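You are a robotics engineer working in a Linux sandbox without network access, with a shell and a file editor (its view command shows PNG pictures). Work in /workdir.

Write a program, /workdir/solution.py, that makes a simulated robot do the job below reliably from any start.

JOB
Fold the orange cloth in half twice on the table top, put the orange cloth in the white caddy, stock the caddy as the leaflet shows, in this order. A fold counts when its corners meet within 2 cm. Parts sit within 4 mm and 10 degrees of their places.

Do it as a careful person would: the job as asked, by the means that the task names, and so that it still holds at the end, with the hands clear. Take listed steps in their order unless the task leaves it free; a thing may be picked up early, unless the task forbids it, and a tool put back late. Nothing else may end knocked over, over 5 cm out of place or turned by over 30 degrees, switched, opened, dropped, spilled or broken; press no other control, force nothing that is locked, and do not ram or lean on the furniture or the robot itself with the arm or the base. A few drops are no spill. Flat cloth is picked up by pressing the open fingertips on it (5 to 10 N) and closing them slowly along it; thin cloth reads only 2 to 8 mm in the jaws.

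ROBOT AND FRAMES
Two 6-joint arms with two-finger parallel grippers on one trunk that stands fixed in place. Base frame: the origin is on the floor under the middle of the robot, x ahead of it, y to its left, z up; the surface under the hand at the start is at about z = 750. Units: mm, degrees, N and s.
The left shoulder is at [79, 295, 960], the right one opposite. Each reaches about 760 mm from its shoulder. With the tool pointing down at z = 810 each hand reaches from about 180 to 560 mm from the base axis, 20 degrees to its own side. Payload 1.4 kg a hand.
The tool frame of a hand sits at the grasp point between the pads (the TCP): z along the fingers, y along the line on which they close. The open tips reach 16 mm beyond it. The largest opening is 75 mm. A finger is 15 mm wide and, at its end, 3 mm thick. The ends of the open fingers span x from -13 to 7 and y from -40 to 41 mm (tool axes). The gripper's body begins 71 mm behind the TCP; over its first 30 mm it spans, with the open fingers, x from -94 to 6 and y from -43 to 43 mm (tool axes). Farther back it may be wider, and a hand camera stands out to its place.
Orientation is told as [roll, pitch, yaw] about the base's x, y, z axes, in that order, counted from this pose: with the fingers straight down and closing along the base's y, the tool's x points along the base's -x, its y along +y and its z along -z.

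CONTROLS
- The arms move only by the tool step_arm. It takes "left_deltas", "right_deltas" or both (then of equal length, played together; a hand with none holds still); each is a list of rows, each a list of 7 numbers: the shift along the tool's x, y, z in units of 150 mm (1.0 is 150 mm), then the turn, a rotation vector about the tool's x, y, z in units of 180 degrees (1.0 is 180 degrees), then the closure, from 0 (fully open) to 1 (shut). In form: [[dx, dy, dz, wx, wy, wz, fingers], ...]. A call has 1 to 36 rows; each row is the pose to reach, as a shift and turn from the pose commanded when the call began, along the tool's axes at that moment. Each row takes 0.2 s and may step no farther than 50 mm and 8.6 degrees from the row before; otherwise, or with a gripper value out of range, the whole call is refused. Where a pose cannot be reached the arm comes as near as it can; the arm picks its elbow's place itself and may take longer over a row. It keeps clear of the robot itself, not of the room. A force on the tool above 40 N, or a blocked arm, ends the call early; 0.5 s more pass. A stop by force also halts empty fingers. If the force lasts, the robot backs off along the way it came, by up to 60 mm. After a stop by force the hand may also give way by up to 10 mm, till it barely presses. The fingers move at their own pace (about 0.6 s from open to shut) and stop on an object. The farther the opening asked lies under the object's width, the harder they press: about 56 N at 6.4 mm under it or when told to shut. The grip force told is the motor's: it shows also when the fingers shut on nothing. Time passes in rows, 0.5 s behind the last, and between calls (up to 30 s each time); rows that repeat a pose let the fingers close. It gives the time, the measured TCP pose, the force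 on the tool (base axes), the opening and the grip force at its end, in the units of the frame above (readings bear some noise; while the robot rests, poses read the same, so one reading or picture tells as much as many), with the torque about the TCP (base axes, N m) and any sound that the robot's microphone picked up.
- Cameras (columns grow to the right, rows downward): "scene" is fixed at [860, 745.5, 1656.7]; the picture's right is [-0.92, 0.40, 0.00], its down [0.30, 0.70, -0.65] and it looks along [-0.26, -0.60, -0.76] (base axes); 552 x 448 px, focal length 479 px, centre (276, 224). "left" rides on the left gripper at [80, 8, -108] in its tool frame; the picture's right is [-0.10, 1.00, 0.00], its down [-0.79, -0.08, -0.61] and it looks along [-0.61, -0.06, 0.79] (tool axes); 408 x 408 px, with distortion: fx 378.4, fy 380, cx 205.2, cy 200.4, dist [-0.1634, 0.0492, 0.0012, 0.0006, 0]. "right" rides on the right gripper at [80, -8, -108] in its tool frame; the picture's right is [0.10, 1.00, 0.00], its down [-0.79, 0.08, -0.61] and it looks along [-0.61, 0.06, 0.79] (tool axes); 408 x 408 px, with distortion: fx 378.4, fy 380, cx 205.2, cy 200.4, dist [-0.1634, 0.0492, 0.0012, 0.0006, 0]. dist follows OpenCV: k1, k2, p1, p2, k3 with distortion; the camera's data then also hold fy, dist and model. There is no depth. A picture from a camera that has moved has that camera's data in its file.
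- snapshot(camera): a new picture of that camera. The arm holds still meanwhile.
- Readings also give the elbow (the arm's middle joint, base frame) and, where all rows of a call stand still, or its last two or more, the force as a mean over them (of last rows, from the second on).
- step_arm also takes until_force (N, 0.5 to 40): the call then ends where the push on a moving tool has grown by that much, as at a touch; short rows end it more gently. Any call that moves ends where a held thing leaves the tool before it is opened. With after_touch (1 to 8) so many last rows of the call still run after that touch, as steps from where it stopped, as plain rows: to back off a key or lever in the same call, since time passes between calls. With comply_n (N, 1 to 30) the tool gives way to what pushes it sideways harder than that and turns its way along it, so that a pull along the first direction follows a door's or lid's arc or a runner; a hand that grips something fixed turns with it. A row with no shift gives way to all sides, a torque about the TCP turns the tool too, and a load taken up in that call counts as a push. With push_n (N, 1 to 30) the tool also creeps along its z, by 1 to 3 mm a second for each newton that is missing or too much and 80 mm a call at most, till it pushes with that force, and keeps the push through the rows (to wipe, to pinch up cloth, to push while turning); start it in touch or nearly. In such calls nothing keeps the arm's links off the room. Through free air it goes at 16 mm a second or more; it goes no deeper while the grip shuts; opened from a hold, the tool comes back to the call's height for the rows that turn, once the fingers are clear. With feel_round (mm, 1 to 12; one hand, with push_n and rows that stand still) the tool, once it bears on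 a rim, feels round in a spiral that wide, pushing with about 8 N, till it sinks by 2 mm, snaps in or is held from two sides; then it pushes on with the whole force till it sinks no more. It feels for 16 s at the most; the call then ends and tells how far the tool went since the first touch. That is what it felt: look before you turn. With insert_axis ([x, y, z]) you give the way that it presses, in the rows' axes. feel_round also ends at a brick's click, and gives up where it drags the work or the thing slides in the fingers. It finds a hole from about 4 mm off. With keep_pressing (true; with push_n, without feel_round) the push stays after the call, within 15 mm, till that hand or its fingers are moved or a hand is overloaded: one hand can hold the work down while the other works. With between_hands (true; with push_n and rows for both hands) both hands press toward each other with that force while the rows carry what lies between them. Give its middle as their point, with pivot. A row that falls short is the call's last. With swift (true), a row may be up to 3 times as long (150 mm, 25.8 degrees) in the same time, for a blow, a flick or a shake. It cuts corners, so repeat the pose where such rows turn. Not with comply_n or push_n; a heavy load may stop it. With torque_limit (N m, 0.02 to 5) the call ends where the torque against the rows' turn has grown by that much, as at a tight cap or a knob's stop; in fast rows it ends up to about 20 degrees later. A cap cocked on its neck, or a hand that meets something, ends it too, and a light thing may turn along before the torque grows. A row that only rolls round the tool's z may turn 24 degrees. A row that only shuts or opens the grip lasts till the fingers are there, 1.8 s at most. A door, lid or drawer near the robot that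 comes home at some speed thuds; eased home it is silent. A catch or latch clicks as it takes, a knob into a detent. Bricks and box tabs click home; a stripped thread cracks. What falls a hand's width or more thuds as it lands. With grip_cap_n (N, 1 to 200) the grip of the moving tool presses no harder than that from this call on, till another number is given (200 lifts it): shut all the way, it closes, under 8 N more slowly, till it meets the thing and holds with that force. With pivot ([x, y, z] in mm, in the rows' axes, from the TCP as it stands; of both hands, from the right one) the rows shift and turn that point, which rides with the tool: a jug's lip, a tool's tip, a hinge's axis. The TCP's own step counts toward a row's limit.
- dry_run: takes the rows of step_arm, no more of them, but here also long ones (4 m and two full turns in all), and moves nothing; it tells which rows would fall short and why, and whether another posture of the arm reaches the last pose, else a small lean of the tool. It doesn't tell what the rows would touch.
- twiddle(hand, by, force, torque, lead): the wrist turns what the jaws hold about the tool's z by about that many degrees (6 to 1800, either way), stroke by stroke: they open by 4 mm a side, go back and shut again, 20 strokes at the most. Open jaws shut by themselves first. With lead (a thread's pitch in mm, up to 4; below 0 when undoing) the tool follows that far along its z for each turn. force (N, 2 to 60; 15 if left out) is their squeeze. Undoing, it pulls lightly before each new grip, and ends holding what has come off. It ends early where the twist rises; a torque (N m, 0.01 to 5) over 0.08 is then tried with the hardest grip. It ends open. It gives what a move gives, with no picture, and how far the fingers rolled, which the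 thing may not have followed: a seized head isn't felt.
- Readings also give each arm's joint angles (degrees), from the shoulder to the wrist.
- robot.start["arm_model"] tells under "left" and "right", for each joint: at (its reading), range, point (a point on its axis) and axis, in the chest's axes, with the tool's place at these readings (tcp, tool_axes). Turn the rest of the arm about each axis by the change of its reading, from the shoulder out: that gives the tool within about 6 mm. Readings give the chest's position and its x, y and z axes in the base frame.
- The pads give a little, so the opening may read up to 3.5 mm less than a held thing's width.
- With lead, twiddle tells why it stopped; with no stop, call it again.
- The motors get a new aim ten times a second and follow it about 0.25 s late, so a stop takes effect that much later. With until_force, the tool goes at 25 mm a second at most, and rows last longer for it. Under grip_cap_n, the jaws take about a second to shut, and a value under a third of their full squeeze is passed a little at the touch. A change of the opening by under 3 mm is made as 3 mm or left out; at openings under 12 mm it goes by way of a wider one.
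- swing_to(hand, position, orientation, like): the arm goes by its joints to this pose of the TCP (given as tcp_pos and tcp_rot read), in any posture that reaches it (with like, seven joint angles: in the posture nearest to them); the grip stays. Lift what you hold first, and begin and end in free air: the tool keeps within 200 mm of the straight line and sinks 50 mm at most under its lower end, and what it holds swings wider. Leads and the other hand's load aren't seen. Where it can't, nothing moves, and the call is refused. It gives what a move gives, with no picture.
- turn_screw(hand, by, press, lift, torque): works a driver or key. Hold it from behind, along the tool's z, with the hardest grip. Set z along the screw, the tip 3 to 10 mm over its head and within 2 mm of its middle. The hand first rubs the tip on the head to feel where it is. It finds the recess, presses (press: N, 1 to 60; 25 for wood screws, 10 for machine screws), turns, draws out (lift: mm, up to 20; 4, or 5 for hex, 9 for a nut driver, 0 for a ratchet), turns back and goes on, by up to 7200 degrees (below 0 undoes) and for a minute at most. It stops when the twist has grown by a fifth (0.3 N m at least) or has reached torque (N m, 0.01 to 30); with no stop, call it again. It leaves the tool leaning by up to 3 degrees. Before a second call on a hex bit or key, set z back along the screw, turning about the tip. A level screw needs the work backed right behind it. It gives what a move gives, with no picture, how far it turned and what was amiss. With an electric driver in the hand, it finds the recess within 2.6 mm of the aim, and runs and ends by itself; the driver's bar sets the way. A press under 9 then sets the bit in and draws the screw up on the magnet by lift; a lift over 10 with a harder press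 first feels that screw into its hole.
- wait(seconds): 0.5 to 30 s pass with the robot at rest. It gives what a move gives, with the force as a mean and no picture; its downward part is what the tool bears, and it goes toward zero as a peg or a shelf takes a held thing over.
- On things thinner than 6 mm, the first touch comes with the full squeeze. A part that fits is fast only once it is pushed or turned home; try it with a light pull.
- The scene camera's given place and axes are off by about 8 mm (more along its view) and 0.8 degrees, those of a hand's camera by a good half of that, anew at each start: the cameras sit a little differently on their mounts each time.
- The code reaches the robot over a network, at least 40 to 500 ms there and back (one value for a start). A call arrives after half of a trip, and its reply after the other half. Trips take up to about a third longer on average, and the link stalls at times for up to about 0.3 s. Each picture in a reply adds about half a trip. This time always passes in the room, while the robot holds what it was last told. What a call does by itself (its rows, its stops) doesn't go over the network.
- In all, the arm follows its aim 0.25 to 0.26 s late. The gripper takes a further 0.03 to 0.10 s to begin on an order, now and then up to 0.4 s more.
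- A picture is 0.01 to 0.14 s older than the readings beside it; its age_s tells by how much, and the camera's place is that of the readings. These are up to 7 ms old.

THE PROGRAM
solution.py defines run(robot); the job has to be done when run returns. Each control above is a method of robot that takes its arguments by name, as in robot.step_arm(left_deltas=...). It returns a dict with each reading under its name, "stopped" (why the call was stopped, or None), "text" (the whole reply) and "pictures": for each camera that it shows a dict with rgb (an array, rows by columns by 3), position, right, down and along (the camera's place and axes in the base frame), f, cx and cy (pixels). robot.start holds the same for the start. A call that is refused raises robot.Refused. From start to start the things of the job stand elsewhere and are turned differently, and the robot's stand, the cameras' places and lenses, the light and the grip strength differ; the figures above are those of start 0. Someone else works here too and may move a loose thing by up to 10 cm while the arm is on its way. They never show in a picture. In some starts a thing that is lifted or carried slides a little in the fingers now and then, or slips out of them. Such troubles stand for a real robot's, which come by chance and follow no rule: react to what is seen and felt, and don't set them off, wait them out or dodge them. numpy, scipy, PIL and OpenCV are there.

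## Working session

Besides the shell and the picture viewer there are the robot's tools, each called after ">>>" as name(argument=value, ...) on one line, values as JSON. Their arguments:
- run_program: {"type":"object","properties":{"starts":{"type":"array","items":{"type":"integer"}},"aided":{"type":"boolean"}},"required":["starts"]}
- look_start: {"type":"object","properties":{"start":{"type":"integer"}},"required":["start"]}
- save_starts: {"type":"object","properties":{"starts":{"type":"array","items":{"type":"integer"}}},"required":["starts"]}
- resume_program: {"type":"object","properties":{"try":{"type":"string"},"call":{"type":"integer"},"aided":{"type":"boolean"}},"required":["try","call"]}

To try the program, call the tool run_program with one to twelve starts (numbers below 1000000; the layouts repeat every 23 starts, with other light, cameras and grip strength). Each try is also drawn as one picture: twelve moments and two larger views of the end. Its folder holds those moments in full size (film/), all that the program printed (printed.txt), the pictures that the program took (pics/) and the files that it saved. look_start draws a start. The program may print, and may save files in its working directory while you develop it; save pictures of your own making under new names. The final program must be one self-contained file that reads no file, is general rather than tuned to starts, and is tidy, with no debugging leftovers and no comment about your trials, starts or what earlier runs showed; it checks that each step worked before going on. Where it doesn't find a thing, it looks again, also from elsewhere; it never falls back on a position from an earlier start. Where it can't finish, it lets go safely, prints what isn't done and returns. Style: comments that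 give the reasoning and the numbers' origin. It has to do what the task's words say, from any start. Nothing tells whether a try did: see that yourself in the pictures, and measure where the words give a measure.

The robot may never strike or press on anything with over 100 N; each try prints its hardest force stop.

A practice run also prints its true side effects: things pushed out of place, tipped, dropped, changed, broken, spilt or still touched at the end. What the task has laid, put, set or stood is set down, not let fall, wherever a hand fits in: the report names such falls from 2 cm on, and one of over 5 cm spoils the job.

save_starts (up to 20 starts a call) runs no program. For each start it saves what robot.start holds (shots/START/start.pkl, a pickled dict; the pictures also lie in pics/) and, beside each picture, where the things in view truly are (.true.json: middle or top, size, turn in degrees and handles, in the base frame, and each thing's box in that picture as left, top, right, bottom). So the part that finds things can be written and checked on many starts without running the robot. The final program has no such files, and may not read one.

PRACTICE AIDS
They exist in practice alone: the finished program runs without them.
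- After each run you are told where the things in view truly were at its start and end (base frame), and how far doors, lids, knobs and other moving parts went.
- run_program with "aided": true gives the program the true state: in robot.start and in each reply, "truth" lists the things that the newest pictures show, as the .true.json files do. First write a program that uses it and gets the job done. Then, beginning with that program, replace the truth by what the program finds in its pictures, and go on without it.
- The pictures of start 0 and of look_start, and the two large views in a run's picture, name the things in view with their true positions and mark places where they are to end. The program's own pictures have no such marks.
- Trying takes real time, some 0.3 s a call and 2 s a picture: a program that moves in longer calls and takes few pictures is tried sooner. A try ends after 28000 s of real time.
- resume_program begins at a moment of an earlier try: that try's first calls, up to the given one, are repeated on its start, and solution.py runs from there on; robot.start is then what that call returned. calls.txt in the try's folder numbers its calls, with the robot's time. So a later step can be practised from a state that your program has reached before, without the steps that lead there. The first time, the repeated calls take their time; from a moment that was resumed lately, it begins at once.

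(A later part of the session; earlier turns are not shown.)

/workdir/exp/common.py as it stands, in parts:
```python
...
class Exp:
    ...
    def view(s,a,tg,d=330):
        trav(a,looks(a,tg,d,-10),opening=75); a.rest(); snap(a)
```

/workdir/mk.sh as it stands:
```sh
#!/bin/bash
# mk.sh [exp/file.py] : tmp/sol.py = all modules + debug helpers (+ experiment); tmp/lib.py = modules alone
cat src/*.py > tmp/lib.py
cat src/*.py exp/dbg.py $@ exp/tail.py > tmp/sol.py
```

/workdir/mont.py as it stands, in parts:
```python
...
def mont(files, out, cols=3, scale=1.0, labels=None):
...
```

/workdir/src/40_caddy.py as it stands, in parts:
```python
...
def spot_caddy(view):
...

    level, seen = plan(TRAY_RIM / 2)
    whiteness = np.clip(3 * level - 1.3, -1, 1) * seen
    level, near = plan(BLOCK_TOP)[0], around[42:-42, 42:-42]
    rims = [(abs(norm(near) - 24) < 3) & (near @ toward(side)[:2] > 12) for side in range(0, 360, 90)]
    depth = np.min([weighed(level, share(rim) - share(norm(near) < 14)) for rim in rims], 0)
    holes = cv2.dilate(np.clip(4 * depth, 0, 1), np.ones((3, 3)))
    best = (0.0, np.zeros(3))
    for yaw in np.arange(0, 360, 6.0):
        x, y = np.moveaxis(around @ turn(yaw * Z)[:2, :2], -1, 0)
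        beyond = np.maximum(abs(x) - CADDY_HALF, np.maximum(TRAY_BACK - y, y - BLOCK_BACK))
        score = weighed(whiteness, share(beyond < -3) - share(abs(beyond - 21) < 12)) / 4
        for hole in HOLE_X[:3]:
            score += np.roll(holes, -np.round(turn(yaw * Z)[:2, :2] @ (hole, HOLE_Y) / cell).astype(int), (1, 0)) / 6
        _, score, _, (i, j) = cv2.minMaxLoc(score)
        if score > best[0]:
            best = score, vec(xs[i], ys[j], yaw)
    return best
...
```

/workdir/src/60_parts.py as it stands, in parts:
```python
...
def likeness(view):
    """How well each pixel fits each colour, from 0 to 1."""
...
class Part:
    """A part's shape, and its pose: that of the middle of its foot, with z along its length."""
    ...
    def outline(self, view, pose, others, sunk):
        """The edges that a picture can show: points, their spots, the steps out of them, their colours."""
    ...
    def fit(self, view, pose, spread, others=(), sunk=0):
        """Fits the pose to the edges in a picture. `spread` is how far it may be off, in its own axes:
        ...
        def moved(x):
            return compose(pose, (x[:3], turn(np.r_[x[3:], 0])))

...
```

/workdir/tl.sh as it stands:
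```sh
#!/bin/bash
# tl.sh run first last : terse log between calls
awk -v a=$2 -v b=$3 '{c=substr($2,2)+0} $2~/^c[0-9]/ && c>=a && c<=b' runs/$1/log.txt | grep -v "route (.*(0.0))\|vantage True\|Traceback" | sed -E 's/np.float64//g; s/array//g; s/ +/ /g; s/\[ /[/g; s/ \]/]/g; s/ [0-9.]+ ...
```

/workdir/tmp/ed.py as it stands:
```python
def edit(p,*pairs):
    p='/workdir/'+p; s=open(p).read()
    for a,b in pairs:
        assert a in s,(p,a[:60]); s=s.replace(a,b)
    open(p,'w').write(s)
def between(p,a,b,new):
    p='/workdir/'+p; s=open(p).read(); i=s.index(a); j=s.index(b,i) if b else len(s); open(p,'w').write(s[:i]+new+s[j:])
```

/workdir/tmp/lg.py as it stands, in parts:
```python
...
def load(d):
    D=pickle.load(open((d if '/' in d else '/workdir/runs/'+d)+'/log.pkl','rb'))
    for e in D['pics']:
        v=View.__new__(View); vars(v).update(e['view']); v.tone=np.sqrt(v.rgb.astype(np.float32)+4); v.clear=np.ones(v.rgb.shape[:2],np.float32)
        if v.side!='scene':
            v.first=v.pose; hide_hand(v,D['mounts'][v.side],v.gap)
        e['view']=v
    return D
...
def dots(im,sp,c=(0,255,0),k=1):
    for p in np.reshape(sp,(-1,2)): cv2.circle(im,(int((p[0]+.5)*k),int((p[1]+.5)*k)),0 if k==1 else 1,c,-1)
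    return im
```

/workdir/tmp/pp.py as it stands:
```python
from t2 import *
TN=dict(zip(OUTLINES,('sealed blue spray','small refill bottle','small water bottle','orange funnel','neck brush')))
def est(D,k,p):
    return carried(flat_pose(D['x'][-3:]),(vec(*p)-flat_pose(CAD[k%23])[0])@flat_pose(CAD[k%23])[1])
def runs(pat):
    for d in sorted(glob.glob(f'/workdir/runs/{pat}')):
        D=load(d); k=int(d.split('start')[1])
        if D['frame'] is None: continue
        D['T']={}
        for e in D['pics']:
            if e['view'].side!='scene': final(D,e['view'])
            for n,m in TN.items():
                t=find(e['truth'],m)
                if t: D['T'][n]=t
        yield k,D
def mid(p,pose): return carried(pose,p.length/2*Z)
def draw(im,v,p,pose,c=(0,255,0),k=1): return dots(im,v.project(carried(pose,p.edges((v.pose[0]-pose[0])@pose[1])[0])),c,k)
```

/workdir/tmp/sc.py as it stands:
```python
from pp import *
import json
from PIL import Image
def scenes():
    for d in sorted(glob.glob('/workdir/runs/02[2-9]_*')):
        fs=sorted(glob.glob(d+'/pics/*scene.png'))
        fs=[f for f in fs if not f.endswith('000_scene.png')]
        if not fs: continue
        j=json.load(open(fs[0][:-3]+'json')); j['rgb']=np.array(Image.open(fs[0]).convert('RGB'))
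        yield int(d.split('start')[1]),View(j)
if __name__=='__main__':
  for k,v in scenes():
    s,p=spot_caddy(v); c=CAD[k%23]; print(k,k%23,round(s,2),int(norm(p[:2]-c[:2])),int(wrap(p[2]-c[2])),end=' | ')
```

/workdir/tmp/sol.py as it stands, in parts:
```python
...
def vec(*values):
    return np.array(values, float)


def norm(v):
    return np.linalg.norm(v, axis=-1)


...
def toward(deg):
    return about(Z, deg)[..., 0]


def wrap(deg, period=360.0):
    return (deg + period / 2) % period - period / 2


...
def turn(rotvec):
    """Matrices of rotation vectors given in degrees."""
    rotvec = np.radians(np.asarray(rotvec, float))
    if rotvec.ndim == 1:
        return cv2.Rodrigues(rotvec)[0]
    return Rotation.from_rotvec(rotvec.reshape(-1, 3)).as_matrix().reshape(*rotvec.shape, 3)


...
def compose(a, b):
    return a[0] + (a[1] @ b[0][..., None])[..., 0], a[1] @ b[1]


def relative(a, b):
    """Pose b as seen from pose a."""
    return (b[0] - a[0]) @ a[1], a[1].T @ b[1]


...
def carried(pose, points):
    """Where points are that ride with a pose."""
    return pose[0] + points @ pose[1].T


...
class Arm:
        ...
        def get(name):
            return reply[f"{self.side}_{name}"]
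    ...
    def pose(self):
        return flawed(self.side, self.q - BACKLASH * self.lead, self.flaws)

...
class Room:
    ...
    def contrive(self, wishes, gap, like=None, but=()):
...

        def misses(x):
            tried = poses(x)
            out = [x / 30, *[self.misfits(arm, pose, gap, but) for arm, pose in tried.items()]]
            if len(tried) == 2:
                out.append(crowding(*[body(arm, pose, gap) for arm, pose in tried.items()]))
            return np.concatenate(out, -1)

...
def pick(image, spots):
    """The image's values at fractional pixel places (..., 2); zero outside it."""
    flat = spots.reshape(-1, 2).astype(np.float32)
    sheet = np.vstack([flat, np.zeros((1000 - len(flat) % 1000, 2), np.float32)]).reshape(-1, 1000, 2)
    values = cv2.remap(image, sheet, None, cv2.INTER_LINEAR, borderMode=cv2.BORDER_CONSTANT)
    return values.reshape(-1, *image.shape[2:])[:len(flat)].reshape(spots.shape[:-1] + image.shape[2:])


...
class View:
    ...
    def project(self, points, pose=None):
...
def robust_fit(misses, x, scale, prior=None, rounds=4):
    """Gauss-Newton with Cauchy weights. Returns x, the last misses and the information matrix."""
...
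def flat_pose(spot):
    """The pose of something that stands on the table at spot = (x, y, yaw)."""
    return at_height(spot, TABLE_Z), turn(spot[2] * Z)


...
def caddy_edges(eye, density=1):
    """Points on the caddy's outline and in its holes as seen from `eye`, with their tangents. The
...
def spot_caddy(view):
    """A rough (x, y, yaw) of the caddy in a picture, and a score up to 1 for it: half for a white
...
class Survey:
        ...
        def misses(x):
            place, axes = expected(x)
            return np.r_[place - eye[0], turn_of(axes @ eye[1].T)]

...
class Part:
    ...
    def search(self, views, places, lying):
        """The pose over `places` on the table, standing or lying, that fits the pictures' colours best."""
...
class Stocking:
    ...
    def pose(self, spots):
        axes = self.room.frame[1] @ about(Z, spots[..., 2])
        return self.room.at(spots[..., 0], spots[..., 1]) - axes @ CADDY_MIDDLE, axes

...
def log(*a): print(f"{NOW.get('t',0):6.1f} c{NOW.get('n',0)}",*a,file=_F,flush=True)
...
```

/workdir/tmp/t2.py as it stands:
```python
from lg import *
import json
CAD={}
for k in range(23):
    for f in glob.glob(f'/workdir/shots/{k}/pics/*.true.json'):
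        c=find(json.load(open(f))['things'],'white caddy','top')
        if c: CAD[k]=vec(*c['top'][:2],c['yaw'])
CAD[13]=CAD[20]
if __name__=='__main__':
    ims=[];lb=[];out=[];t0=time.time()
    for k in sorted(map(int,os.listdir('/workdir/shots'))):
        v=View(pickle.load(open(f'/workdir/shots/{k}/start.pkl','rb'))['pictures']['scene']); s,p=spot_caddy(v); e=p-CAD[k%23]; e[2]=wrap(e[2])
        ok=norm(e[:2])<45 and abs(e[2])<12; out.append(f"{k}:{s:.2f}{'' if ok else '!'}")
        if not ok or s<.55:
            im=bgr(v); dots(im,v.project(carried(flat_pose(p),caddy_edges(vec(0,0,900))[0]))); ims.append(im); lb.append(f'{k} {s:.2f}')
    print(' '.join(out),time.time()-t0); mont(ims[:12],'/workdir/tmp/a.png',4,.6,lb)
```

```bash
cd /workdir/tmp; cat > sc2.py <<'E'
from sc import *
ims=[];lb=[]
for k,v in scenes():
    if k in(254,278,350,2348):
        s,p=spot_caddy(v); im=bgr(v); dots(im,v.project(carried(flat_pose(p),caddy_edges(vec(0,0,900))[0]))); ims.append(im); lb.append(str(k))
mont(ims,'a.png',4,.7,lb)
E
python sc2.py
```

```text
(no output)
```

View /workdir/tmp/a.png

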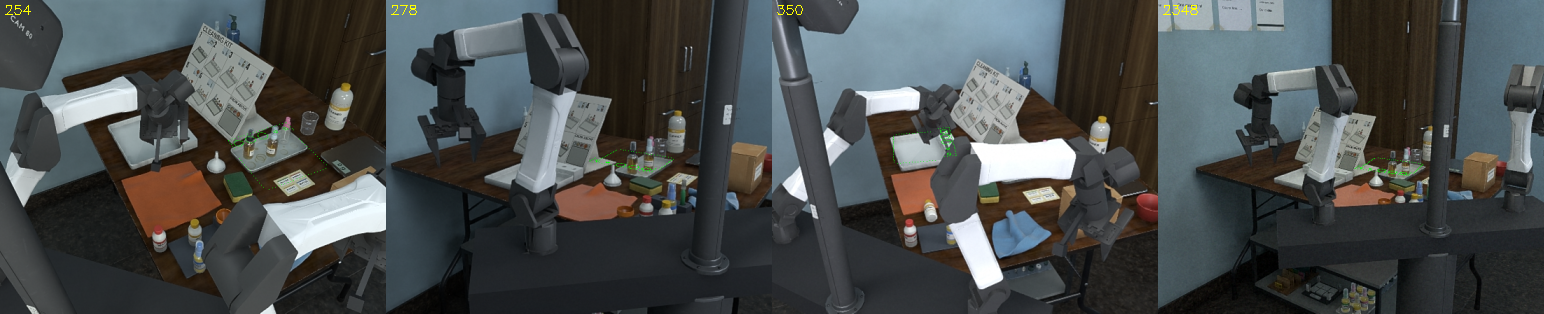

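```bash
cd /workdir/tmp; cat > e.py <<'E'
from ed import *
edit('src/40_caddy.py',("    for yaw in np.arange(0, 360, 6.0):\n","    for yaw in np.arange(-162, -17, 6.0):    # the robot faces the table, and the tray faces the robot\n"))
E
python e.py; cd ..; ./mk.sh; cd tmp; cat > sc3.py <<'E'
from sc import *
for k,v in scenes():
    s,p=spot_caddy(v); c=CAD[k%23]
    if s<.8: print(k,k%23,round(s,2),int(norm(p[:2]-c[:2])),int(wrap(p[2]-c[2])),end=' | ')
for r in ('027_start2348',*glob.glob('/workdir/runs/02*_start278'),*glob.glob('/workdir/runs/02*_start254')):
    D=load(r); print(); c=CAD[int(r.split('start')[1])%23]
    for e in D['pics'][:9]:
        s,p=spot_caddy(e['view']); print(round(s,2),int(norm(p[:2]-c[:2])),int(wrap(p[2]-c[2])),end=' | ')
E
python sc3.py; cd ..; ./tl.sh 027_start2357 227 250 140
```

```text
254 1 0.59 511 87 | 278 2 0.55 333 75 | 350 5 0.48 60 -9 | 374 6 0.72 32 -6 | 2337 14 0.72 48 3 | 2348 2 0.54 402 21 | 
0.51 133 -3 | 0.51 45 3 | 0.57 26 15 | 0.57 56 -9 | 0.24 542 -9 | 0.56 503 63 | 0.45 526 81 | 0.39 531 75 | 0.41 964 81 | 
0.78 15 -3 | 0.3 537 -21 | 0.52 557 -3 | 0.45 149 -9 | 0.28 673 -27 | 
0.74 3 3 | 0.82 20 9 | 0.76 17 -3 | 0.19 629 3 | 0.26 199 99 | 0.71 9 3 | 0.82 44 9 | 0.9 12 3 | 0.84 22 3 | c227 PIC 46 right stock
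c227 ## in_hand True [7.6 -0.3 61.6] -167.3 [373.8 39.9 56.5]
c227 ## sight_seat (([-2.4, 2.5, 0.]), ([376.4, 36.3, 4.]))
c228 r 4 [374.4 30.9 90.4] e [0.8 1.9 1.6] F [0.5 -0.4 1.5] gap 11.7 
c229 r 5 [375.5 31.7 87.5] e [1.1 1.6 -0.3] F [-1. 0.1 0.3] gap 11.7 
c230 r 6 [375.6 31.6 80.7] e [-0. -0. 10.] F [-0.5 1.4 9.] gap 11.7 
c231 r 4 [376.1 31.8 95.3] e [-0.3 -0.6 -0.4] F [0. -0.2 -1.1] gap 11.7 
c232 PIC 47 right stock
c232 ## in_hand True [7.4 -0.4 61.7] -167.3 [376.7 36.4 49.7]
c232 ## sight_seat (([-2. , 1.4, -0.]), ([376.9, 37.4, 4.]))
c233 r 4 [374.8 32.8 90.1] e [1.4 1.2 1.3] F [-0.2 0.1 1.1] gap 11.7 
c234 r 5 [377.5 32.6 87.7] e [0.5 0.3 -0.2] F [0.6 0.5 1.1] gap 11.7 
c235 r 6 [375.9 32.4 80.8] e [0.9 1.2 10.1] F [0.3 -0.7 7.3] gap 11.7 
c236 r 4 [376.8 32.5 96.1] e [-0.6 -0.7 0.2] F [0.8 -0.3 -1.5] gap 11.7 
c237 PIC 48 right stock
c237 ## in_hand True [7.2 -0.4 61.8] -167.2 [377.2 37.3 50.]
c237 ## sight_seat (([-2.4, 1.9, -0.]), ([376.9, 36.8, 4.]))
c238 r 4 [375.7 32. 89.8] e [0.8 0.4 0.9] F [-1.5 0. 0.8] gap 11.7 
c239 r 6 [376.4 32. 80.9] e [-0.4 -0.4 10.1] F [0. -0.7 8.7] gap 11.7 
c240 r 4 [377.3 32.3 96.7] e [-0.5 -0.8 0.8] F [-0.2 0.2 -0.4] gap 11.7 
c241 PIC 49 right stock
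c241 ## in_hand True [7.3 -0.3 61.9] -167.1 [377. 37.4 50.5]
c241 ## sight_seat (([-2.2, 1.6, -0.]), ([376.9, 37.2, 4.]))
c242 r 4 [373.4 30.5 89.9] e [1.1 3.4 1.] F [0.6 0.2 1.] gap 11.7 
c243 r 5 [377.3 33.2 87.7] e [1.1 1.1 -0.7] F [-0.1 0.5 1.3] gap 11.7 
c244 r 5 [377.1 32.9 90.1] e [1.3 0.7 1.] F [-0.1 0.3 0.5] gap 11.7 
c245 r 6 [377.5 33. 80.5] e [-0.3 -0.3 9.6] F [0.5 -0.3 8.4] gap 11.7 
c246 r 4 [377.2 33.5 96.5] e [0.6 -0.1 1.] F [0. 0.2 -1.1] gap 11.7 
c247 PIC 50 right stock
c247 ## in_hand True [7.2 -0.4 61.5] -167.0 [376.7 38.2 51.3]
c247 ## sight_seat (([-1.9, 1.3, -0.]), ([376.9, 37.5, 4.]))
c248 r 4 [375.9 32.6 89.5] e [0.7 0.4 1.] F [0.5 -0.4 0.6] gap 11.7 
c249 r 6 [376. 32.6 81.] e [-0. -0. 10.4] F [1.1 -0.5 8.2] gap 11.7 
c250 r 4 [376.8 32.9 95.8] e [-0.3 -0.8 -0.2] F [0.7 0.5 -1.6] gap 11.7 
```

```bash
cd /workdir/tmp; cat > zz.py <<'E'
from pp import *
# zz.py cols size run i,j:cx,cy ...
cols=int(sys.argv[1]); h=int(sys.argv[2]); ims=[];lb=[]
for run,spec in zip(sys.argv[3::2],sys.argv[4::2]):
    D=load(run); idx,c=spec.split(':'); cx,cy=map(int,c.split(','))
    for i in map(int,idx.split(',')):
        im=bgr(D['pics'][i]['view'])[max(cy-h,0):cy+h,max(cx-h,0):cx+h]; ims.append(cv2.resize(im,(380,380),interpolation=cv2.INTER_CUBIC)); lb.append(f'{run[9:]}:{i}')
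mont(ims,'a.png',cols,1,lb)
E
grep -n "PIC\|TROUBLE" ../runs/027_start2352/log.txt | tail -42 | head -12; grep -n "PIC\|TROUBLE" ../runs/027_start2362/log.txt | tail -30 | head -8; python zz.py 4 90 027_start2357 45,47:205,130 027_start2352 36,38:205,130
```

```text
185: 206.1 c105 PIC 22 right stock
191: 209.2 c107 PIC 23 right stock
199: 220.1 c113 PIC 24 right stock
203: 222.5 c115 PIC 25 right stock
218: 244.9 c128 PIC 26 right stock
224: 248.5 c130 PIC 27 right stock
232: 258.9 c136 PIC 28 right stock
236: 261.2 c138 PIC 29 right stock
246: 274.0 c146 PIC 30 right stock
252: 277.1 c148 PIC 31 right stock
260: 289.0 c154 PIC 32 right stock
264: 291.6 c156 PIC 33 right stock
255: 244.3 c138 PIC 29 right stock
265: 255.3 c146 PIC 30 right stock
271: 259.7 c148 PIC 31 right stock
279: 270.0 c154 PIC 32 right stock
283: 271.6 c156 PIC 33 right stock
294: 284.7 c165 PIC 34 right stock
300: 288.8 c167 PIC 35 right stock
308: 298.7 c173 PIC 36 right stock
```

View /workdir/tmp/a.png

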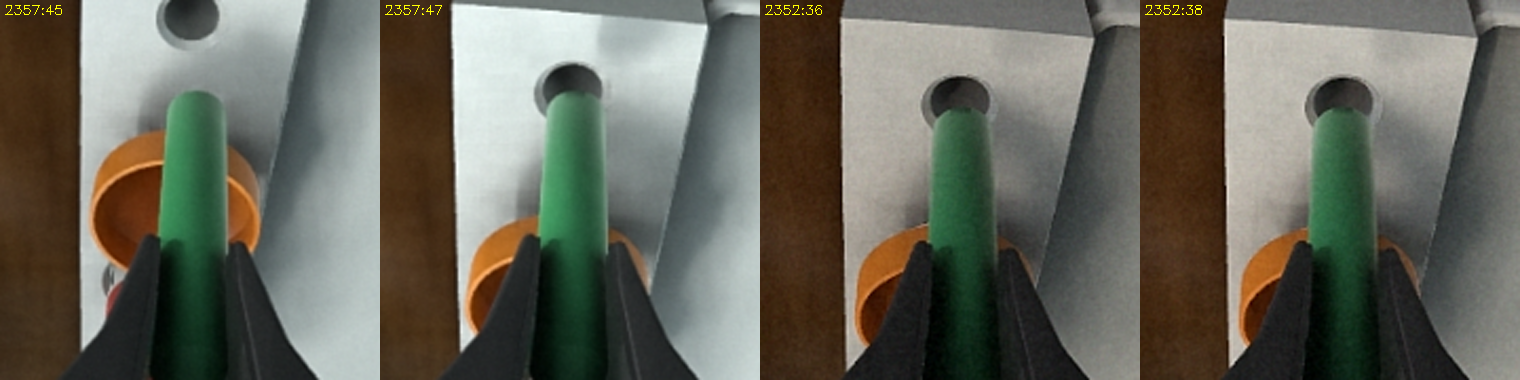

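```bash
cd /workdir; sed -n 13,30p src/60_parts.py; sed -n 125,198p src/60_parts.py; cd tmp; python - <<'E'
from pp import *
D=load('027_start2357')
for t in D['pics'][47]['truth']:
    if t['name'] in('neck brush','white caddy'): print(t)
E
```

```text
def bottle(colour):
    return [(0, 16.3, "white"), (2, 18, "white"), (18.5, 18, colour), (21.4, 18, "white"), (41.7, 18, colour),
            (51, 18, "white"), (58, 18, "white"), (73.5, 10, None), (74.2, 11.2, colour), (89, 11.2, colour)]


# The parts in the leaflet's order, which is also that of the holes. All are round. Their outlines
# were measured in their pictures: (height, radius, colour from there up).
OUTLINES = {
    "spray": [(1, 13.3, "yellow"), (17, 13.3, None), (17, 15.5, "blue"), (20, 15.5, "white"), (41.2, 15.5, "blue"),
              (51.2, 15.5, None), (51.2, 13.3, "yellow"), (62, 13.3, None), (70, 11, "blue"), (88, 11, None),
              (92, 7, "blue"), (112, 7, None), (116, 7, None)],
    "refill bottle": bottle("yellow"),
    "water bottle": bottle("red"),
    "funnel": [(0, 4, "amber"), (31.5, 5, "amber"), (51, 23, "amber"), (62, 23, "amber")],
    "brush": [(0, 6.2, "green"), (33, 6.2, "green"), (70, 6.2, "green"), (78, 4.5, None), (79, 6.5, None),
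              (113, 6.5, None)]}


    def edges(self, eye):
        """Points where the part's colours end as seen from `eye` in its frame, the unit vectors that
        lead out of the colour there, and the colours' numbers."""
        points, outward, colours = [], [], []
        azimuth, ring = heading(eye), toward(np.arange(0, 360, 15))
        for low, high, r_low, r_high, colour in self.bands:
            slope = (r_high - r_low) / (high - low)
            heights = np.linspace(low, high, int((high - low) / 4) + 2)[:-1] + min(2, (high - low) / 2)
            radii = r_low + slope * (heights - low)
            cosine = (r_low + slope * (eye[2] - low)) / norm(eye[:2])    # where the sight grazes the band
            for out in toward(azimuth + np.degrees(np.arccos(cosine)) * vec(1, -1)) if abs(cosine) < 1 else ():
                points.append(np.outer(radii, out) + np.outer(heights, Z))
                outward.append(np.tile(unit(out - slope * Z), (len(heights), 1)))
            for height, radius, way in ((low, r_low, -1), (high, r_high, 1)):
                p = radius * ring + height * Z
                sight = unit(eye - p)
                front = (sight * (ring - slope * Z)).sum(1) > 0
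                end = height in self.heights[[0, -1]]
                # An end face has the band's colour, so its rim shows where just one of the two is seen.
                seen = front != (way * sight[:, 2] > 0) if end else front & (
                    [c for a, b, *_, c in self.bands if (b, a)[way > 0] == height] != [colour])
                normal = unit(np.cross(np.cross(Z, ring), sight))
                inside = np.where(front[:, None], -way * (Z + slope * ring), -ring)
                points.append(p[seen])
                outward.append((-np.sign((normal * inside).sum(1))[:, None] * normal)[seen])
            colours += [COLOURS.index(colour)] * (sum(map(len, points)) - len(colours))
        points, outward, colours = np.vstack(points), np.vstack(outward), np.array(colours)
        seen = ~self.hides(points, eye)
        return points[seen], outward[seen], colours[seen]

    def outline(self, view, pose, others, sunk):
        """The edges that a picture can show: points, their spots, the steps out of them, their colours."""
        points, outward, colours = self.edges((view.pose[0] - pose[0]) @ pose[1])
        spots = view.project(carried(pose, points))
        steps = unit(view.project(carried(pose, points + 0.1 * outward)) - spots)
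        seen = view.shows(spots) & (points[:, 2] >= sunk)
        for other in others:
            seen &= ~other.covers(carried(pose, points), view.pose[0])
        return points[seen], spots[seen], steps[seen], colours[seen]

    def fit(self, view, pose, spread, others=(), sunk=0):
        """Fits the pose to the edges in a picture. `spread` is how far it may be off, in its own axes:
        three shifts and two turns. Its lowest `sunk` mm may be hidden in a hole. Returns the pose and
        the share of its edges that were found, which is -1 if the picture cannot show them."""
        maps = np.dstack([cv2.GaussianBlur(one, (0, 0), 1.3) for one in likeness(view).values()])
        image, spread = np.dstack([cv2.GaussianBlur(view.tone, (0, 0), 0.8), maps]), vec(*spread)

        def moved(x):
            return compose(pose, (x[:3], turn(np.r_[x[3:], 0])))

        def strength(slope):
            fading = -slope[np.arange(len(colours)), :, 3 + colours]
            return norm(slope[..., :3]) / 0.4 * np.clip(fading / 0.06, 0, 1)

        # First by the colours alone, over a grid of shifts.
        points, spots, steps, colours = self.outline(view, pose, others, sunk)
        if len(points) < 12:
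            return pose, -1.0
        shifts = grid(*[np.arange(-int(1.2 * s), int(1.2 * s) + 1) * 2 for s in spread[:3]])
        moves = view.project(carried(pose, points.mean(0) + shifts)) - view.project(carried(pose, points.mean(0)))
        _, first = np.unique(np.round(moves / 2)[np.argsort(norm(shifts / spread[:3]))], axis=0, return_index=True)
        tried = np.argsort(norm(shifts / spread[:3]))[first]
        inside, outside = [pick(maps, spots + side * steps + moves[tried, None])[:, np.arange(len(colours)), colours]
                           for side in (-2.5, 2.5)]
        x = np.r_[shifts[tried[(inside - outside).sum(1).argmax()]], 0, 0]
        for reach in (6, 4, 3, 2, 2):
            points, spots, steps, colours = self.outline(view, moved(x), others, sunk)
            if len(points) < 12:
                return pose, -1.0
            found, weight = view.edges(image, spots, steps, reach, strength)
            x, miss, _ = robust_fit(lambda x: ((view.project(carried(moved(x), points)) - found) * steps).sum(1) * weight,
                                    x, reach / 4, (np.zeros(5), spread / 2), 3)
        return moved(x), ((weight > 0.4) & (abs(miss) < 1)).mean()

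{'name': 'white caddy', 'top': [523.0, 52.0, 754.0], 'size': [240.0, 186.0], 'yaw': 135.0}
{'name': 'neck brush', 'centre': [357.0, 39.0, 857.0], 'size': [13.0, 13.0, 113.0], 'yaw': -90.0, 'tilt': 1, 'foot_top_z': [800.0, 913.0]}
{'name': 'white caddy', 'centre': [503.0, 32.0, 768.0], 'size': [250.0, 252.0, 36.0], 'yaw': 135.0, 'tilt': 0, 'foot_top_z': [750.0, 786.0]}
```

```bash
cd /workdir/tmp; cat > ov.py <<'E'
from pp import *
import re
# overlay of the logged in_hand / sight_seat estimates
def ests(run):
    out={}; i=None
    for l in open(f'/workdir/runs/{run}/log.txt'):
        m=re.search(r'PIC (\d+)',l)
        if m: i=int(m.group(1)); out[i]={}
        n=[float(x) for x in re.findall(r'-?\d+\.?\d*',l.split('##')[-1])] if '##' in l else []
        if '## in_hand' in l: out[i]['hold']=n[:4]; out[i]['foot']=vec(*n[4:7])
        if '## sight_seat' in l and len(n)>6: out[i]['seat']=vec(*n[3:6])
    return out
if __name__=='__main__':
  ims=[]
  for run,i in(('027_start2357',47),('027_start2357',49),('027_start2352',36)):
    D=load(run); e=D['pics'][i]; v=e['view']; E=ests(run)[i]; F=e['frame']; k=6
    im=cv2.resize(bgr(v),None,fx=k,fy=k,interpolation=cv2.INTER_CUBIC)
    ring=toward(np.arange(0,360,10)); s=carried(F,E['seat']+32*Z); f=carried(F,E['foot'])
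    for r in(6.7,9.3): dots(im,v.project(s+ring*r-(r<7)*2.6*Z),(0,0,255),k)
    dots(im,v.project(f+6.2*ring),(255,0,255),k)
    c=(v.project(s)*k).astype(int); ims.append(im[c[1]-200:c[1]+300,c[0]-250:c[0]+250]); print(v.pose[0]-s)
  mont(ims,'a.png',3,1,['']*3)
E
python ov.py
```

```text
[-78.9  68.5 159. ]
[-78.8  68.  159.6]
[-107.2  -10.8  159.3]
```

View /workdir/tmp/a.png

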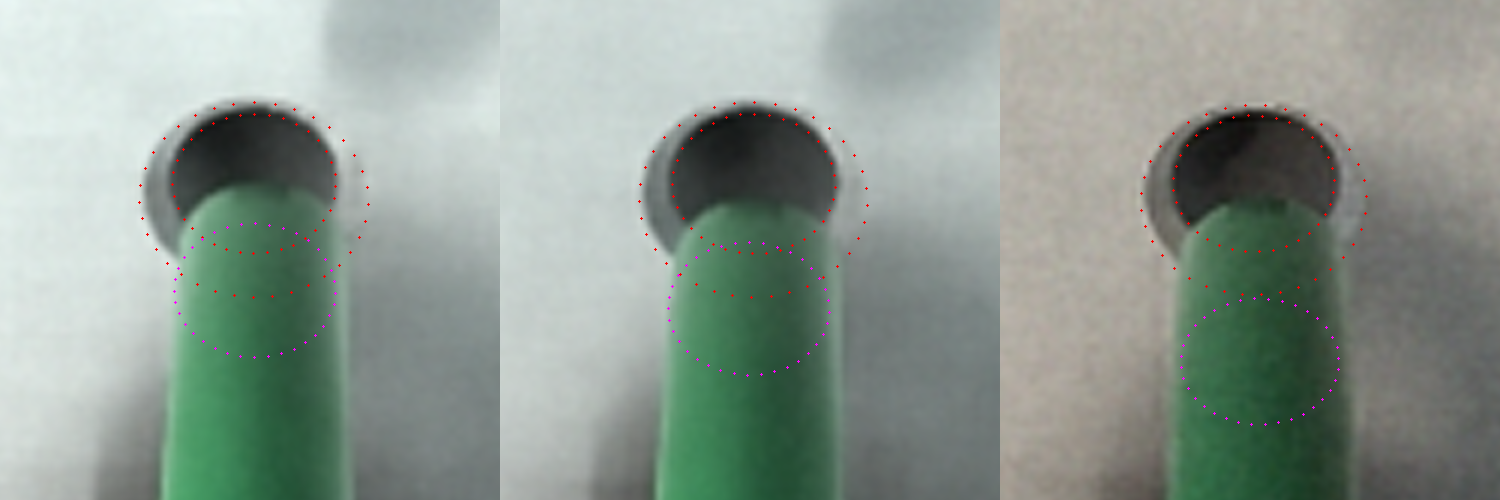

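```bash
cd /workdir; sed -n 7,8p src/60_parts.py; sed -n 31,45p src/60_parts.py; cd tmp; python - <<'E'
from ov import *
for run,i in(('027_start2357',47),('027_start2352',36),('027_start2357',45)):
    D=load(run); e=D['pics'][i]; v=e['view']; E=ests(run)[i]; F=e['frame']
    u,w=v.project(carried(F,E['foot'])).round().astype(int)
    hsv=cv2.cvtColor(v.rgb.astype(np.float32)/255,cv2.COLOR_RGB2HSV); L=likeness(v)['green']
    print(E); print(' '.join(f"{y-w}:{hsv[y,u,0]:.0f}/{hsv[y,u,1]:.2f}/{hsv[y,u,2]*255:.0f}={L[y,u]:.1f}" for y in range(w-33,w+12,3)))
E
```

```text
HUES = {"yellow": (35, 60, 0.45, 20), "red": (348, 369, 0.45, 20), "blue": (200, 233, 0.25, 12),
        "green": (120, 168, 0.3, 10), "amber": (20.3, 32, 0.66, 48)}
def ramp(value, middle, width):
    return np.clip((value - middle) / width + 0.5, 0, 1)


def likeness(view):
    """How well each pixel fits each colour, from 0 to 1."""
    if not hasattr(view, "likeness"):
        hue, saturation, value = cv2.split(cv2.cvtColor(cv2.GaussianBlur(view.tone ** 2, (0, 0), 0.7), cv2.COLOR_RGB2HSV))
        view.likeness = {name: ramp(-abs(wrap(hue - (low + high) / 2)), (low - high) / 2, (high - low) / 5)
                         * ramp(saturation, least, 0.12) * ramp(saturation * value, chroma, chroma / 2)
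                         for name, (low, high, least, chroma) in HUES.items()}
        view.likeness["white"] = ramp(-saturation, -0.27, 0.12) * ramp(value, 70, 100)
    return view.likeness


{'hold': [7.4, -0.4, 61.7, -167.3], 'foot': array([376.7,  36.4,  49.7]), 'seat': array([376.9,  37.4,   4. ])}
-33:158/0.05/217=0.0 -30:165/0.10/39=0.0 -27:165/0.09/43=0.0 -24:160/0.07/44=0.0 -21:150/0.08/48=0.0 -18:141/0.26/76=0.2 -15:140/0.35/112=0.8 -12:140/0.35/119=0.9 -9:141/0.40/115=1.0 -6:141/0.40/113=1.0 -3:142/0.42/112=1.0 0:142/0.44/106=1.0 3:140/0.46/108=1.0 6:142/0.51/106=1.0 9:142/0.50/107=1.0
{'hold': [0.7, 0.3, 60.6, -168.0], 'foot': array([393.4,  47.7,  52.8]), 'seat': array([394.3,  44.3,   4. ])}
-33:60/0.09/45=0.0 -30:30/0.12/50=0.0 -27:131/0.27/59=0.1 -24:137/0.37/84=0.9 -21:137/0.40/87=1.0 -18:129/0.40/83=1.0 -15:136/0.39/87=1.0 -12:142/0.49/80=1.0 -9:139/0.48/79=1.0 -6:133/0.45/80=1.0 -3:135/0.51/79=1.0 0:139/0.47/81=1.0 3:142/0.51/81=1.0 6:142/0.53/75=1.0 9:139/0.49/85=1.0
{'hold': [9.0, -0.2, 61.3, -166.9], 'foot': array([375.1,  40.3,  76.8]), 'seat': array([376.4,  38.5,   4. ])}
-33:165/0.05/171=0.0 -30:165/0.05/168=0.0 -27:162/0.06/160=0.0 -24:165/0.05/153=0.0 -21:180/0.05/149=0.0 -18:165/0.05/148=0.0 -15:145/0.27/113=0.0 -12:140/0.41/112=1.0 -9:141/0.44/110=1.0 -6:141/0.44/108=1.0 -3:142/0.45/107=1.0 0:142/0.48/105=1.0 3:142/0.49/106=1.0 6:143/0.51/105=1.0 9:142/0.50/106=1.0
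```

```bash
cd /workdir; sed -n 52,95p src/60_parts.py; cd tmp; python - <<'E'
from ov import *
for run,i in(('027_start2357',47),('027_start2352',36),('027_start2357',45)):
    D=load(run); e=D['pics'][i]; v=e['view']; E=ests(run)[i]; F=e['frame']; p=Part('brush')
    a=np.radians(E['hold'][3]); ax=vec(np.sin(a),0,np.cos(a)); pose=compose(e['tool'],(vec(*E['hold'][:3]),np.c_[np.cross(Y,ax),Y,ax]))
    q,s=p.fit(v,pose,(8,1.5,.8,1,5)); print(relative(pose,q)[0],s,len(p.outline(v,pose,(),0)[0]), (p.outline(v,pose,(),0)[0][:,2]==0).sum())
    f=Part('funnel'); f.pose=carried(F,E['seat'])+43.9*F[1][:,1],np.eye(3)
    q,s=p.fit(v,pose,(8,1.5,.8,1,5),[f]); print(relative(pose,q)[0],s,len(p.outline(v,pose,[f],0)[0]), (p.outline(v,pose,[f],0)[0][:,2]==0).sum())
E
```

```text
class Part:
    """A part's shape, and its pose: that of the middle of its foot, with z along its length."""

    def __init__(self, name):
        self.name, self.pose = name, None
        self.level = BOARD / 2    # the height of what it rests on
        *sizes, self.colours = zip(*OUTLINES[name])
        self.heights, self.radii = np.array(sizes, float)
        self.length, self.radius = self.heights[-1], self.radii.max()
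        self.slim = self.radii[0] < 10    # it stands only in a hole, or barely
        self.bands = [(*self.heights[i:i + 2], *self.radii[i:i + 2], colour)
                      for i, colour in enumerate(self.colours[:-1]) if colour]

    @property
    def upright(self):
        return self.pose[1][2, 2] > 0.9

    def resting(self, place, axis):
        """The pose, standing or lying, in which the part rests at a place with its length about along `axis`."""
        if axis[..., 2].max() > 0.7:
            return at_height(place, TABLE_Z + self.level), along(Z + 0 * axis)
        # Lying, a slim part's foot and its widest place touch the table.
        low = self.radii[0] if self.slim else self.radius
        rise = np.arctan2(self.radius - low, self.heights[self.radii.argmax()])
        return at_height(place, TABLE_Z + self.level + low), along(toward(heading(axis)) * np.cos(rise) + np.sin(rise) * Z)

    def radius_at(self, height):
        return np.interp(height, self.heights, self.radii, 0, 0)

    def balls(self, pose=None):
        heights = np.linspace(8, self.length - 8, 9)
        radii = np.max([self.radius_at(heights + step) for step in (-6, 0, 6)], 0)
        return np.c_[carried(pose or self.pose, np.outer(heights, Z)), np.maximum(radii, 10) + 1]

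    def hides(self, points, eye):
        """Whether the part stands between the eye and points, all in its own frame."""
        way = points[:, None] + unit(eye - points)[:, None] * np.geomspace(2, 200, 40)[:, None]
        return (norm(way[..., :2]) < self.radius_at(way[..., 2]) - 0.4).any(1)

    def covers(self, points, eye, pose=None):
        """The same in the base frame."""
        place, axes = pose or self.pose
        return self.hides((points - place) @ axes, (eye - place) @ axes)

[ 0.1  0.1 -0. ] 0.6451612903225806 32 12
[ 0.1  0.1 -0. ] 0.6451612903225806 32 12
[-0.   0.1  0. ] 0.5 28 12
[-0.   0.1  0. ] 0.5 28 12
[-2.  0. -0.] 0.6176470588235294 32 12
[-2.  0. -0.] 0.6176470588235294 32 12
```

```bash
cd /workdir; ./tl.sh 027_start2352 146 162 130 | grep -v "^c[0-9]* r "; cd tmp; python - <<'E'
from ov import *
run,i='027_start2352',36
D=load(run); e=D['pics'][i]; v=e['view']; E=ests(run)[i]; F=e['frame']; p=Part('brush')
a=np.radians(E['hold'][3]); ax=vec(np.sin(a),0,np.cos(a)); hold=(vec(*E['hold'][:3]),np.c_[np.cross(Y,ax),Y,ax])
ims=[]
for dx,dz in((0,0),(8,0),(0,-12),(4,-6)):
    pose=compose(compose(e['tool'],hold),(vec(-dx,0,dz),np.eye(3))); q,s=p.fit(v,pose,(2,1.5,.8,1,2)); print(relative(e['tool'],q)[0],s)
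    im=cv2.resize(bgr(v),None,fx=4,fy=4,interpolation=cv2.INTER_CUBIC); dots(im,p.outline(v,q,(),0)[1],(255,0,255),4); ims.append(im[300:800,650:1050])
mont(ims,'a.png',4,1,['']*4)
E
```

```text
c146 PIC 30 right stock
c146 ## sight_seat (([-2.1, -1.6, 0.]), ([393.5, 88.9, 4.]))
c146 ## sits funnel True
c146 ## plan brush ('right', 13, ([-3., 0., 61.]), ([392.6, 47.1, 4.]))
c148 PIC 31 right stock
c148 ## check brush 0.77 [589.9 184. 6.] [3.5 -2. 0.] 6.0
c151 grip [('r', 0, 11.7)] {'grip_cap_n': 45} 
c154 PIC 32 right stock
c154 ## in_hand True [4.8 -0.5 60.8] -166.5 [392.6 56.6 75.9]
c154 ## sight_seat (([-2.3, -2.1, 0.]), ([394.8, 44.8, 4.]))
c156 PIC 33 right stock
c156 ## in_hand True [0.7 -0.3 61.7] -166.7 [392.3 54.7 62.3]
c156 ## sight_seat (([-2.8, -1.7, 0.]), ([394.4, 44.3, 4.]))
c161 PIC 34 right stock
c161 ## in_hand True [-1. 0.4 60.9] -167.0 [393.1 49.6 53.5]
c161 ## sight_seat (([-3. , -1.7, 0.]), ([394.4, 44.1, 4.]))
[ 1.2  0.3 60.5] 0.4482758620689655
[ 7.4 -0.2 59.1] 0.5483870967741935
[ 3.2  0.4 72.3] 0.5806451612903226
[ 4.9  0.2 65.7] 0.6451612903225806
```

View /workdir/tmp/a.png

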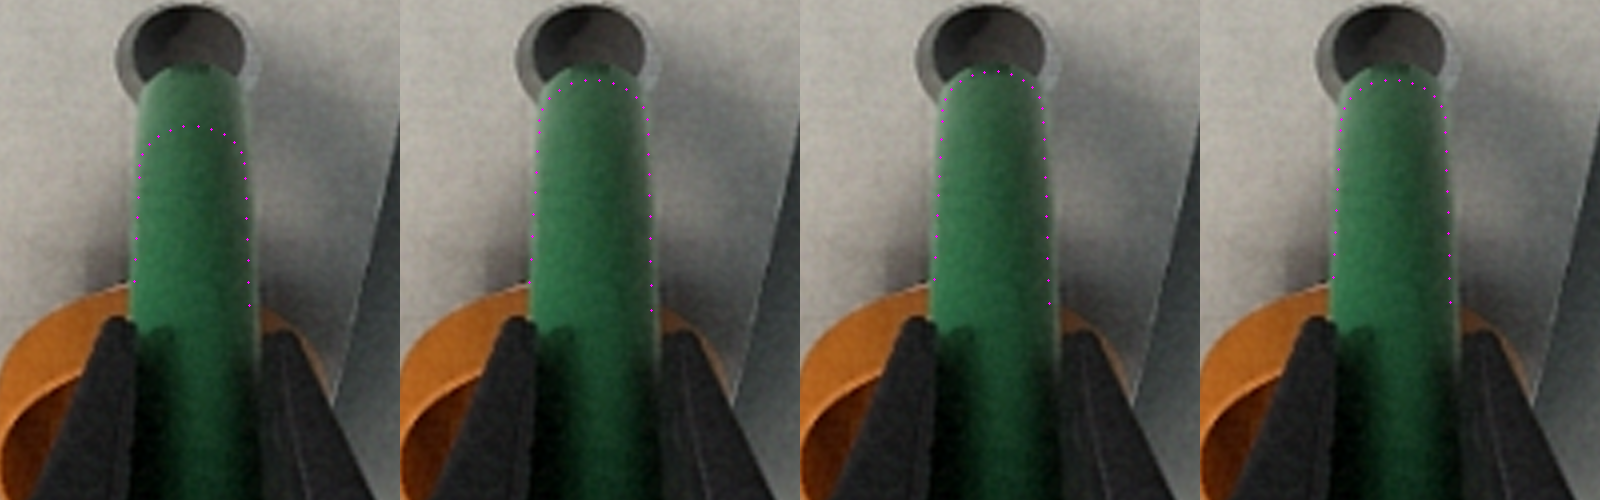

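```bash
cd /workdir/tmp; python - <<'E'
from ov import *
run,i='027_start2352',36
D=load(run); e=D['pics'][i]; v=e['view']; E=ests(run)[i]; F=e['frame']; p=Part('brush')
a=np.radians(E['hold'][3]); ax=vec(np.sin(a),0,np.cos(a)); hold=(vec(*E['hold'][:3]),np.c_[np.cross(Y,ax),Y,ax])
pose=compose(e['tool'],hold); G=cv2.GaussianBlur(likeness(v)['green'],(0,0),1.3)
points,spots,steps,col=p.outline(v,pose,(),0); end=points[:,2]==0
print(steps[end].round(1).tolist())
for dx in range(2,-14,-2):
    mv=v.project(carried(pose,points.mean(0)+dx*X))-v.project(carried(pose,points.mean(0)))
    d=pick(G,spots-2.5*steps+mv)-pick(G,spots+2.5*steps+mv); print(dx,mv,d[end].sum().round(1),d[~end].sum().round(1))
q=compose(pose,(-10*X,np.eye(3))); points,spots,steps,col=p.outline(v,q,(),0)
for j in (np.flatnonzero(points[:,2]==0)[[0,3]].tolist()+[2,9]):
    o=np.arange(-5,6)[:,None]; s=spots[j]+o*steps[j]; print(points[j],(pick(G,s)*10).round().astype(int),pick(v.tone,s)[:,0],pick(v.tone,s)[:,1])
E
```

```text
[[1.0, -0.2], [0.9, -0.5], [0.7, -0.7], [0.5, -0.9], [0.3, -1.0], [0.1, -1.0], [-0.1, -1.0], [-0.3, -0.9], [-0.5, -0.8], [-0.7, -0.7], [-0.9, -0.4], [-1.0, -0.1]]
2 [-0.5  3.5] 4.9 10.5
0 [0. 0.] 4.5 9.6
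-2 [ 0.5 -3.5] 4.3 8.4
-4 [ 1.  -7.1] 4.3 7.2
-6 [  1.5 -10.8] 4.0 6.3
-8 [  2.  -14.5] 5.1 6.9
-10 [  2.5 -18.3] 3.0 7.1
-12 [  3.  -22.2] 0.5 4.8
[-1.6  6.   0. ] [0 0 0 0 0 0 0 0 0 0 0] [ 9.   9.7 10.6 10.7 10.4 10.5 10.5 10.5 10.5 10.5 10.5] [ 9.7 10.5 11.2 11.1 10.8 10.7 10.5 10.5 10.5 10.6 10.6]
[-5.4  3.1  0. ] [1 0 0 0 0 0 0 0 0 0 0] [8.1 8.5 8.8 8.4 8.  8.3 8.5 8.4 8.4 8.8 9.4] [9.2 9.5 9.6 8.8 8.1 8.4 8.5 8.3 8.2 8.7 9.5]
[ 0.2 -6.2  9.3] [10 10  9  8  5  3  1  0  0  0  0] [ 8.1  8.1  8.3  8.8  9.3  9.8 10.5 11.8 12.9 12.9 12.7] [10.5 10.5 10.7 10.9 11.3 11.6 11.9 12.5 13.  12.7 12.4]
[-1.   6.1  2. ] [0 0 0 0 0 0 0 0 0 0 0] [ 8.9  9.4 10.1 10.7 10.6 10.3 10.2 10.2 10.5 10.4 10.5] [ 9.6 10.  10.7 11.1 10.8 10.5 10.3 10.3 10.5 10.6 10.6]
```

```bash
cd /workdir/tmp; cat > bench_hand.py <<'E'
from ov import *
res={}; ims=[]
for d in sorted(glob.glob('/workdir/runs/027_*')):
    run=d.split('/')[-1]; D=load(run); EE=ests(run); name=None; names={}
    for l in open(d+'/log.txt'):
        m=re.search(r'## plan (\w+)',l)
        if m: name={'refill':'refill bottle','water':'water bottle'}.get(m.group(1),m.group(1))
        m=re.search(r'PIC (\d+) \w+ (\w+)',l)
        if m and m.group(2)=='stock': names[int(m.group(1))]=name
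    seen={}
    for i,E in EE.items():
        if 'hold' not in E or i not in names: continue
        seen[names[i]]=seen.get(names[i],0)+1
        if seen[names[i]]>3: continue
        if seen[names[i]]==1: E0=E
        e=D['pics'][i]; v=e['view']; p=Part(names[i])
        a=np.radians(E0['hold'][3]); ax=vec(np.sin(a),0,np.cos(a)); hold=(vec(*E0['hold'][:3]),np.c_[np.cross(Y,ax),Y,ax])
        o=[]
        for dx in(-7,0,7):
            q,s=p.fit(v,compose(compose(e['tool'],hold),(dx*X,np.eye(3))),(8,1.5,.8,1,5)); o.append((relative(e['tool'],q)[0][0],s))
        o=np.array(o); res.setdefault(p.name,[]).append((np.ptp(o[:,0]),o[:,1].mean(),o[:,0].mean()-E0['hold'][0]))
        if p.name==sys.argv[1] and len(ims)<16:
            k=3; im=cv2.resize(bgr(v),None,fx=k,fy=k,interpolation=cv2.INTER_CUBIC); dots(im,p.outline(v,q,(),0)[1],(255,0,255),k); c=(v.project(q[0])*k).astype(int); ims.append(im[max(c[1]-90,0):c[1]+110,c[0]-90:c[0]+90])
for n,r in res.items():
    r=np.array(r); print(n,'spread',r[:,0].round(1),'share',r[:,1].mean().round(2),r[:,1].min().round(2),'\n   move',r[:,2].round(1))
mont(ims,'a.png',8,1,['']*16)
E
python bench_hand.py brush
cat > e.py <<'E'
from ed import *
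edit('src/60_parts.py',
("        def moved(x):\n            return compose(pose, (x[:3], turn(np.r_[x[3:], 0])))\n",
 "        def moved(x):\n            return compose(pose, (x[:3], turn(np.r_[x[3:5], 0])))\n\n"
 "        def misses(x):\n            # A sheen pales the rims, so all colours may end early: by x[5] pixels.\n"
 "            return (((view.project(carried(moved(x), points)) - found) * steps).sum(1) - x[5]) * weight\n"),
("""        inside, outside = [pick(maps, spots + side * steps + moves[tried, None])[:, np.arange(len(colours)), colours]
                           for side in (-2.5, 2.5)]
        x = np.r_[shifts[tried[(inside - outside).sum(1).argmax()]], 0, 0]""",
"""        deep, inside, outside = [pick(maps, spots + side * steps + moves[tried, None])[:, np.arange(len(colours)), colours]
                                 for side in (-5, -2.5, 2.5)]
        x = np.r_[shifts[tried[(np.maximum(deep, inside) + inside / 4 - outside).sum(1).argmax()]], 0, 0, 0]"""),
("""            x, miss, _ = robust_fit(lambda x: ((view.project(carried(moved(x), points)) - found) * steps).sum(1) * weight,
                                    x, reach / 4, (np.zeros(5), spread / 2), 3)""",
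"""            x, miss, _ = robust_fit(misses, x, reach / 4, (np.zeros(6), np.r_[spread / 2, 1.0]), 3)"""))
E
python e.py; cd ..; ./mk.sh; cd tmp; python bench_hand.py brush
```

```text
spray spread [0.1 0.  0.2 0.3 0.2 0.2 0.1 0.  0.  0.  0.2 0.4 0.2 0.1 0.1] share 0.46 0.37 
   move [-0.1 -0.  -0.  -0.3 -0.1 -0.2  0.   0.   0.  -1.6 -1.7 -1.7  0.   0.1  0.2]
refill bottle spread [0.1 0.1 0.  0.1 0.1 0.1 0.1 0.  0.1 0.1 0.1 0.1 0.1] share 0.6 0.49 
   move [-0.1 -0.2 -0.   0.  -0.1 -0.1 -0.  -0.  -0.1 -0.   0.  -0.  -0. ]
water bottle spread [0.  0.  0.  0.  0.1 0.1 0.1 0.1 0.1 0.  0.1 0.  0.1 0.1] share 0.6 0.53 
   move [ 0.   0.   0.   0.   0.  -0.1 -0.   0.   0.   0.  -0.1 -0.1  0.   0.1]
funnel spread [ 0.1  3.7  3.7  2.6  4.7  1.5 20.9  0.2  0.1  0.1  0.2] share 0.64 0.22 
   move [-0.2 -2.7 -5.1 -1.1 -1.8 -0.8 -7.8 -0.   0.  -0.1 -0.3]
brush spread [0.1 0.2 5.2 3.8 3.7 0.4 1.5 0.6 0.2 0.1 1.2 0.9 0.6] share 0.58 0.45 
   move [ 0.   0.  -1.9 -4.3 -4.3  1.9 -1.6 -1.7  0.1  0.4  0.9 -2.7 -2.4]
spray spread [0.1 0.1 0.1 0.1 0.1 0.4 0.1 0.1 0.1 0.1 0.2 0.5 0.1 0.2 0.1] share 0.46 0.37 
   move [-0.2 -0.1 -0.4 -0.6 -0.2 -0.3 -0.   0.  -0.  -1.6 -1.7 -1.6 -0.   0.   0.1]
refill bottle spread [0.1 0.1 0.1 0.1 0.  0.1 0.  0.1 0.1 0.  0.1 0.1 0.1] share 0.61 0.48 
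   move [-0.1 -0.2 -0.1 -0.  -0.1 -0.1 -0.  -0.  -0.1 -0.   0.  -0.  -0. ]
water bottle spread [0.  0.  0.1 0.  0.1 0.1 0.1 0.1 0.1 0.1 0.1 0.2 0.1 0. ] share 0.62 0.53 
   move [-0.   0.   0.   0.   0.  -0.1 -0.1 -0.  -0.   0.  -0.1 -0.1  0.1  0.1]
funnel spread [ 0.1  1.7  4.   0.3  1.9  0.5 16.9  0.3  2.9  0.2  0.2] share 0.71 0.18 
   move [  0.2  -0.   -1.4   0.2  -0.4  -0.2 -10.1   0.2  -0.6   0.1   0.1]
brush spread [0.3 0.3 5.7 1.4 0.6 0.3 2.  1.4 0.5 0.3 0.2 4.1 2.7] share 0.64 0.51 
   move [-0.3  0.5 -0.6 -3.   0.2  2.2 -0.4 -1.  -0.2  0.3  3.3 -2.  -0.1]
```

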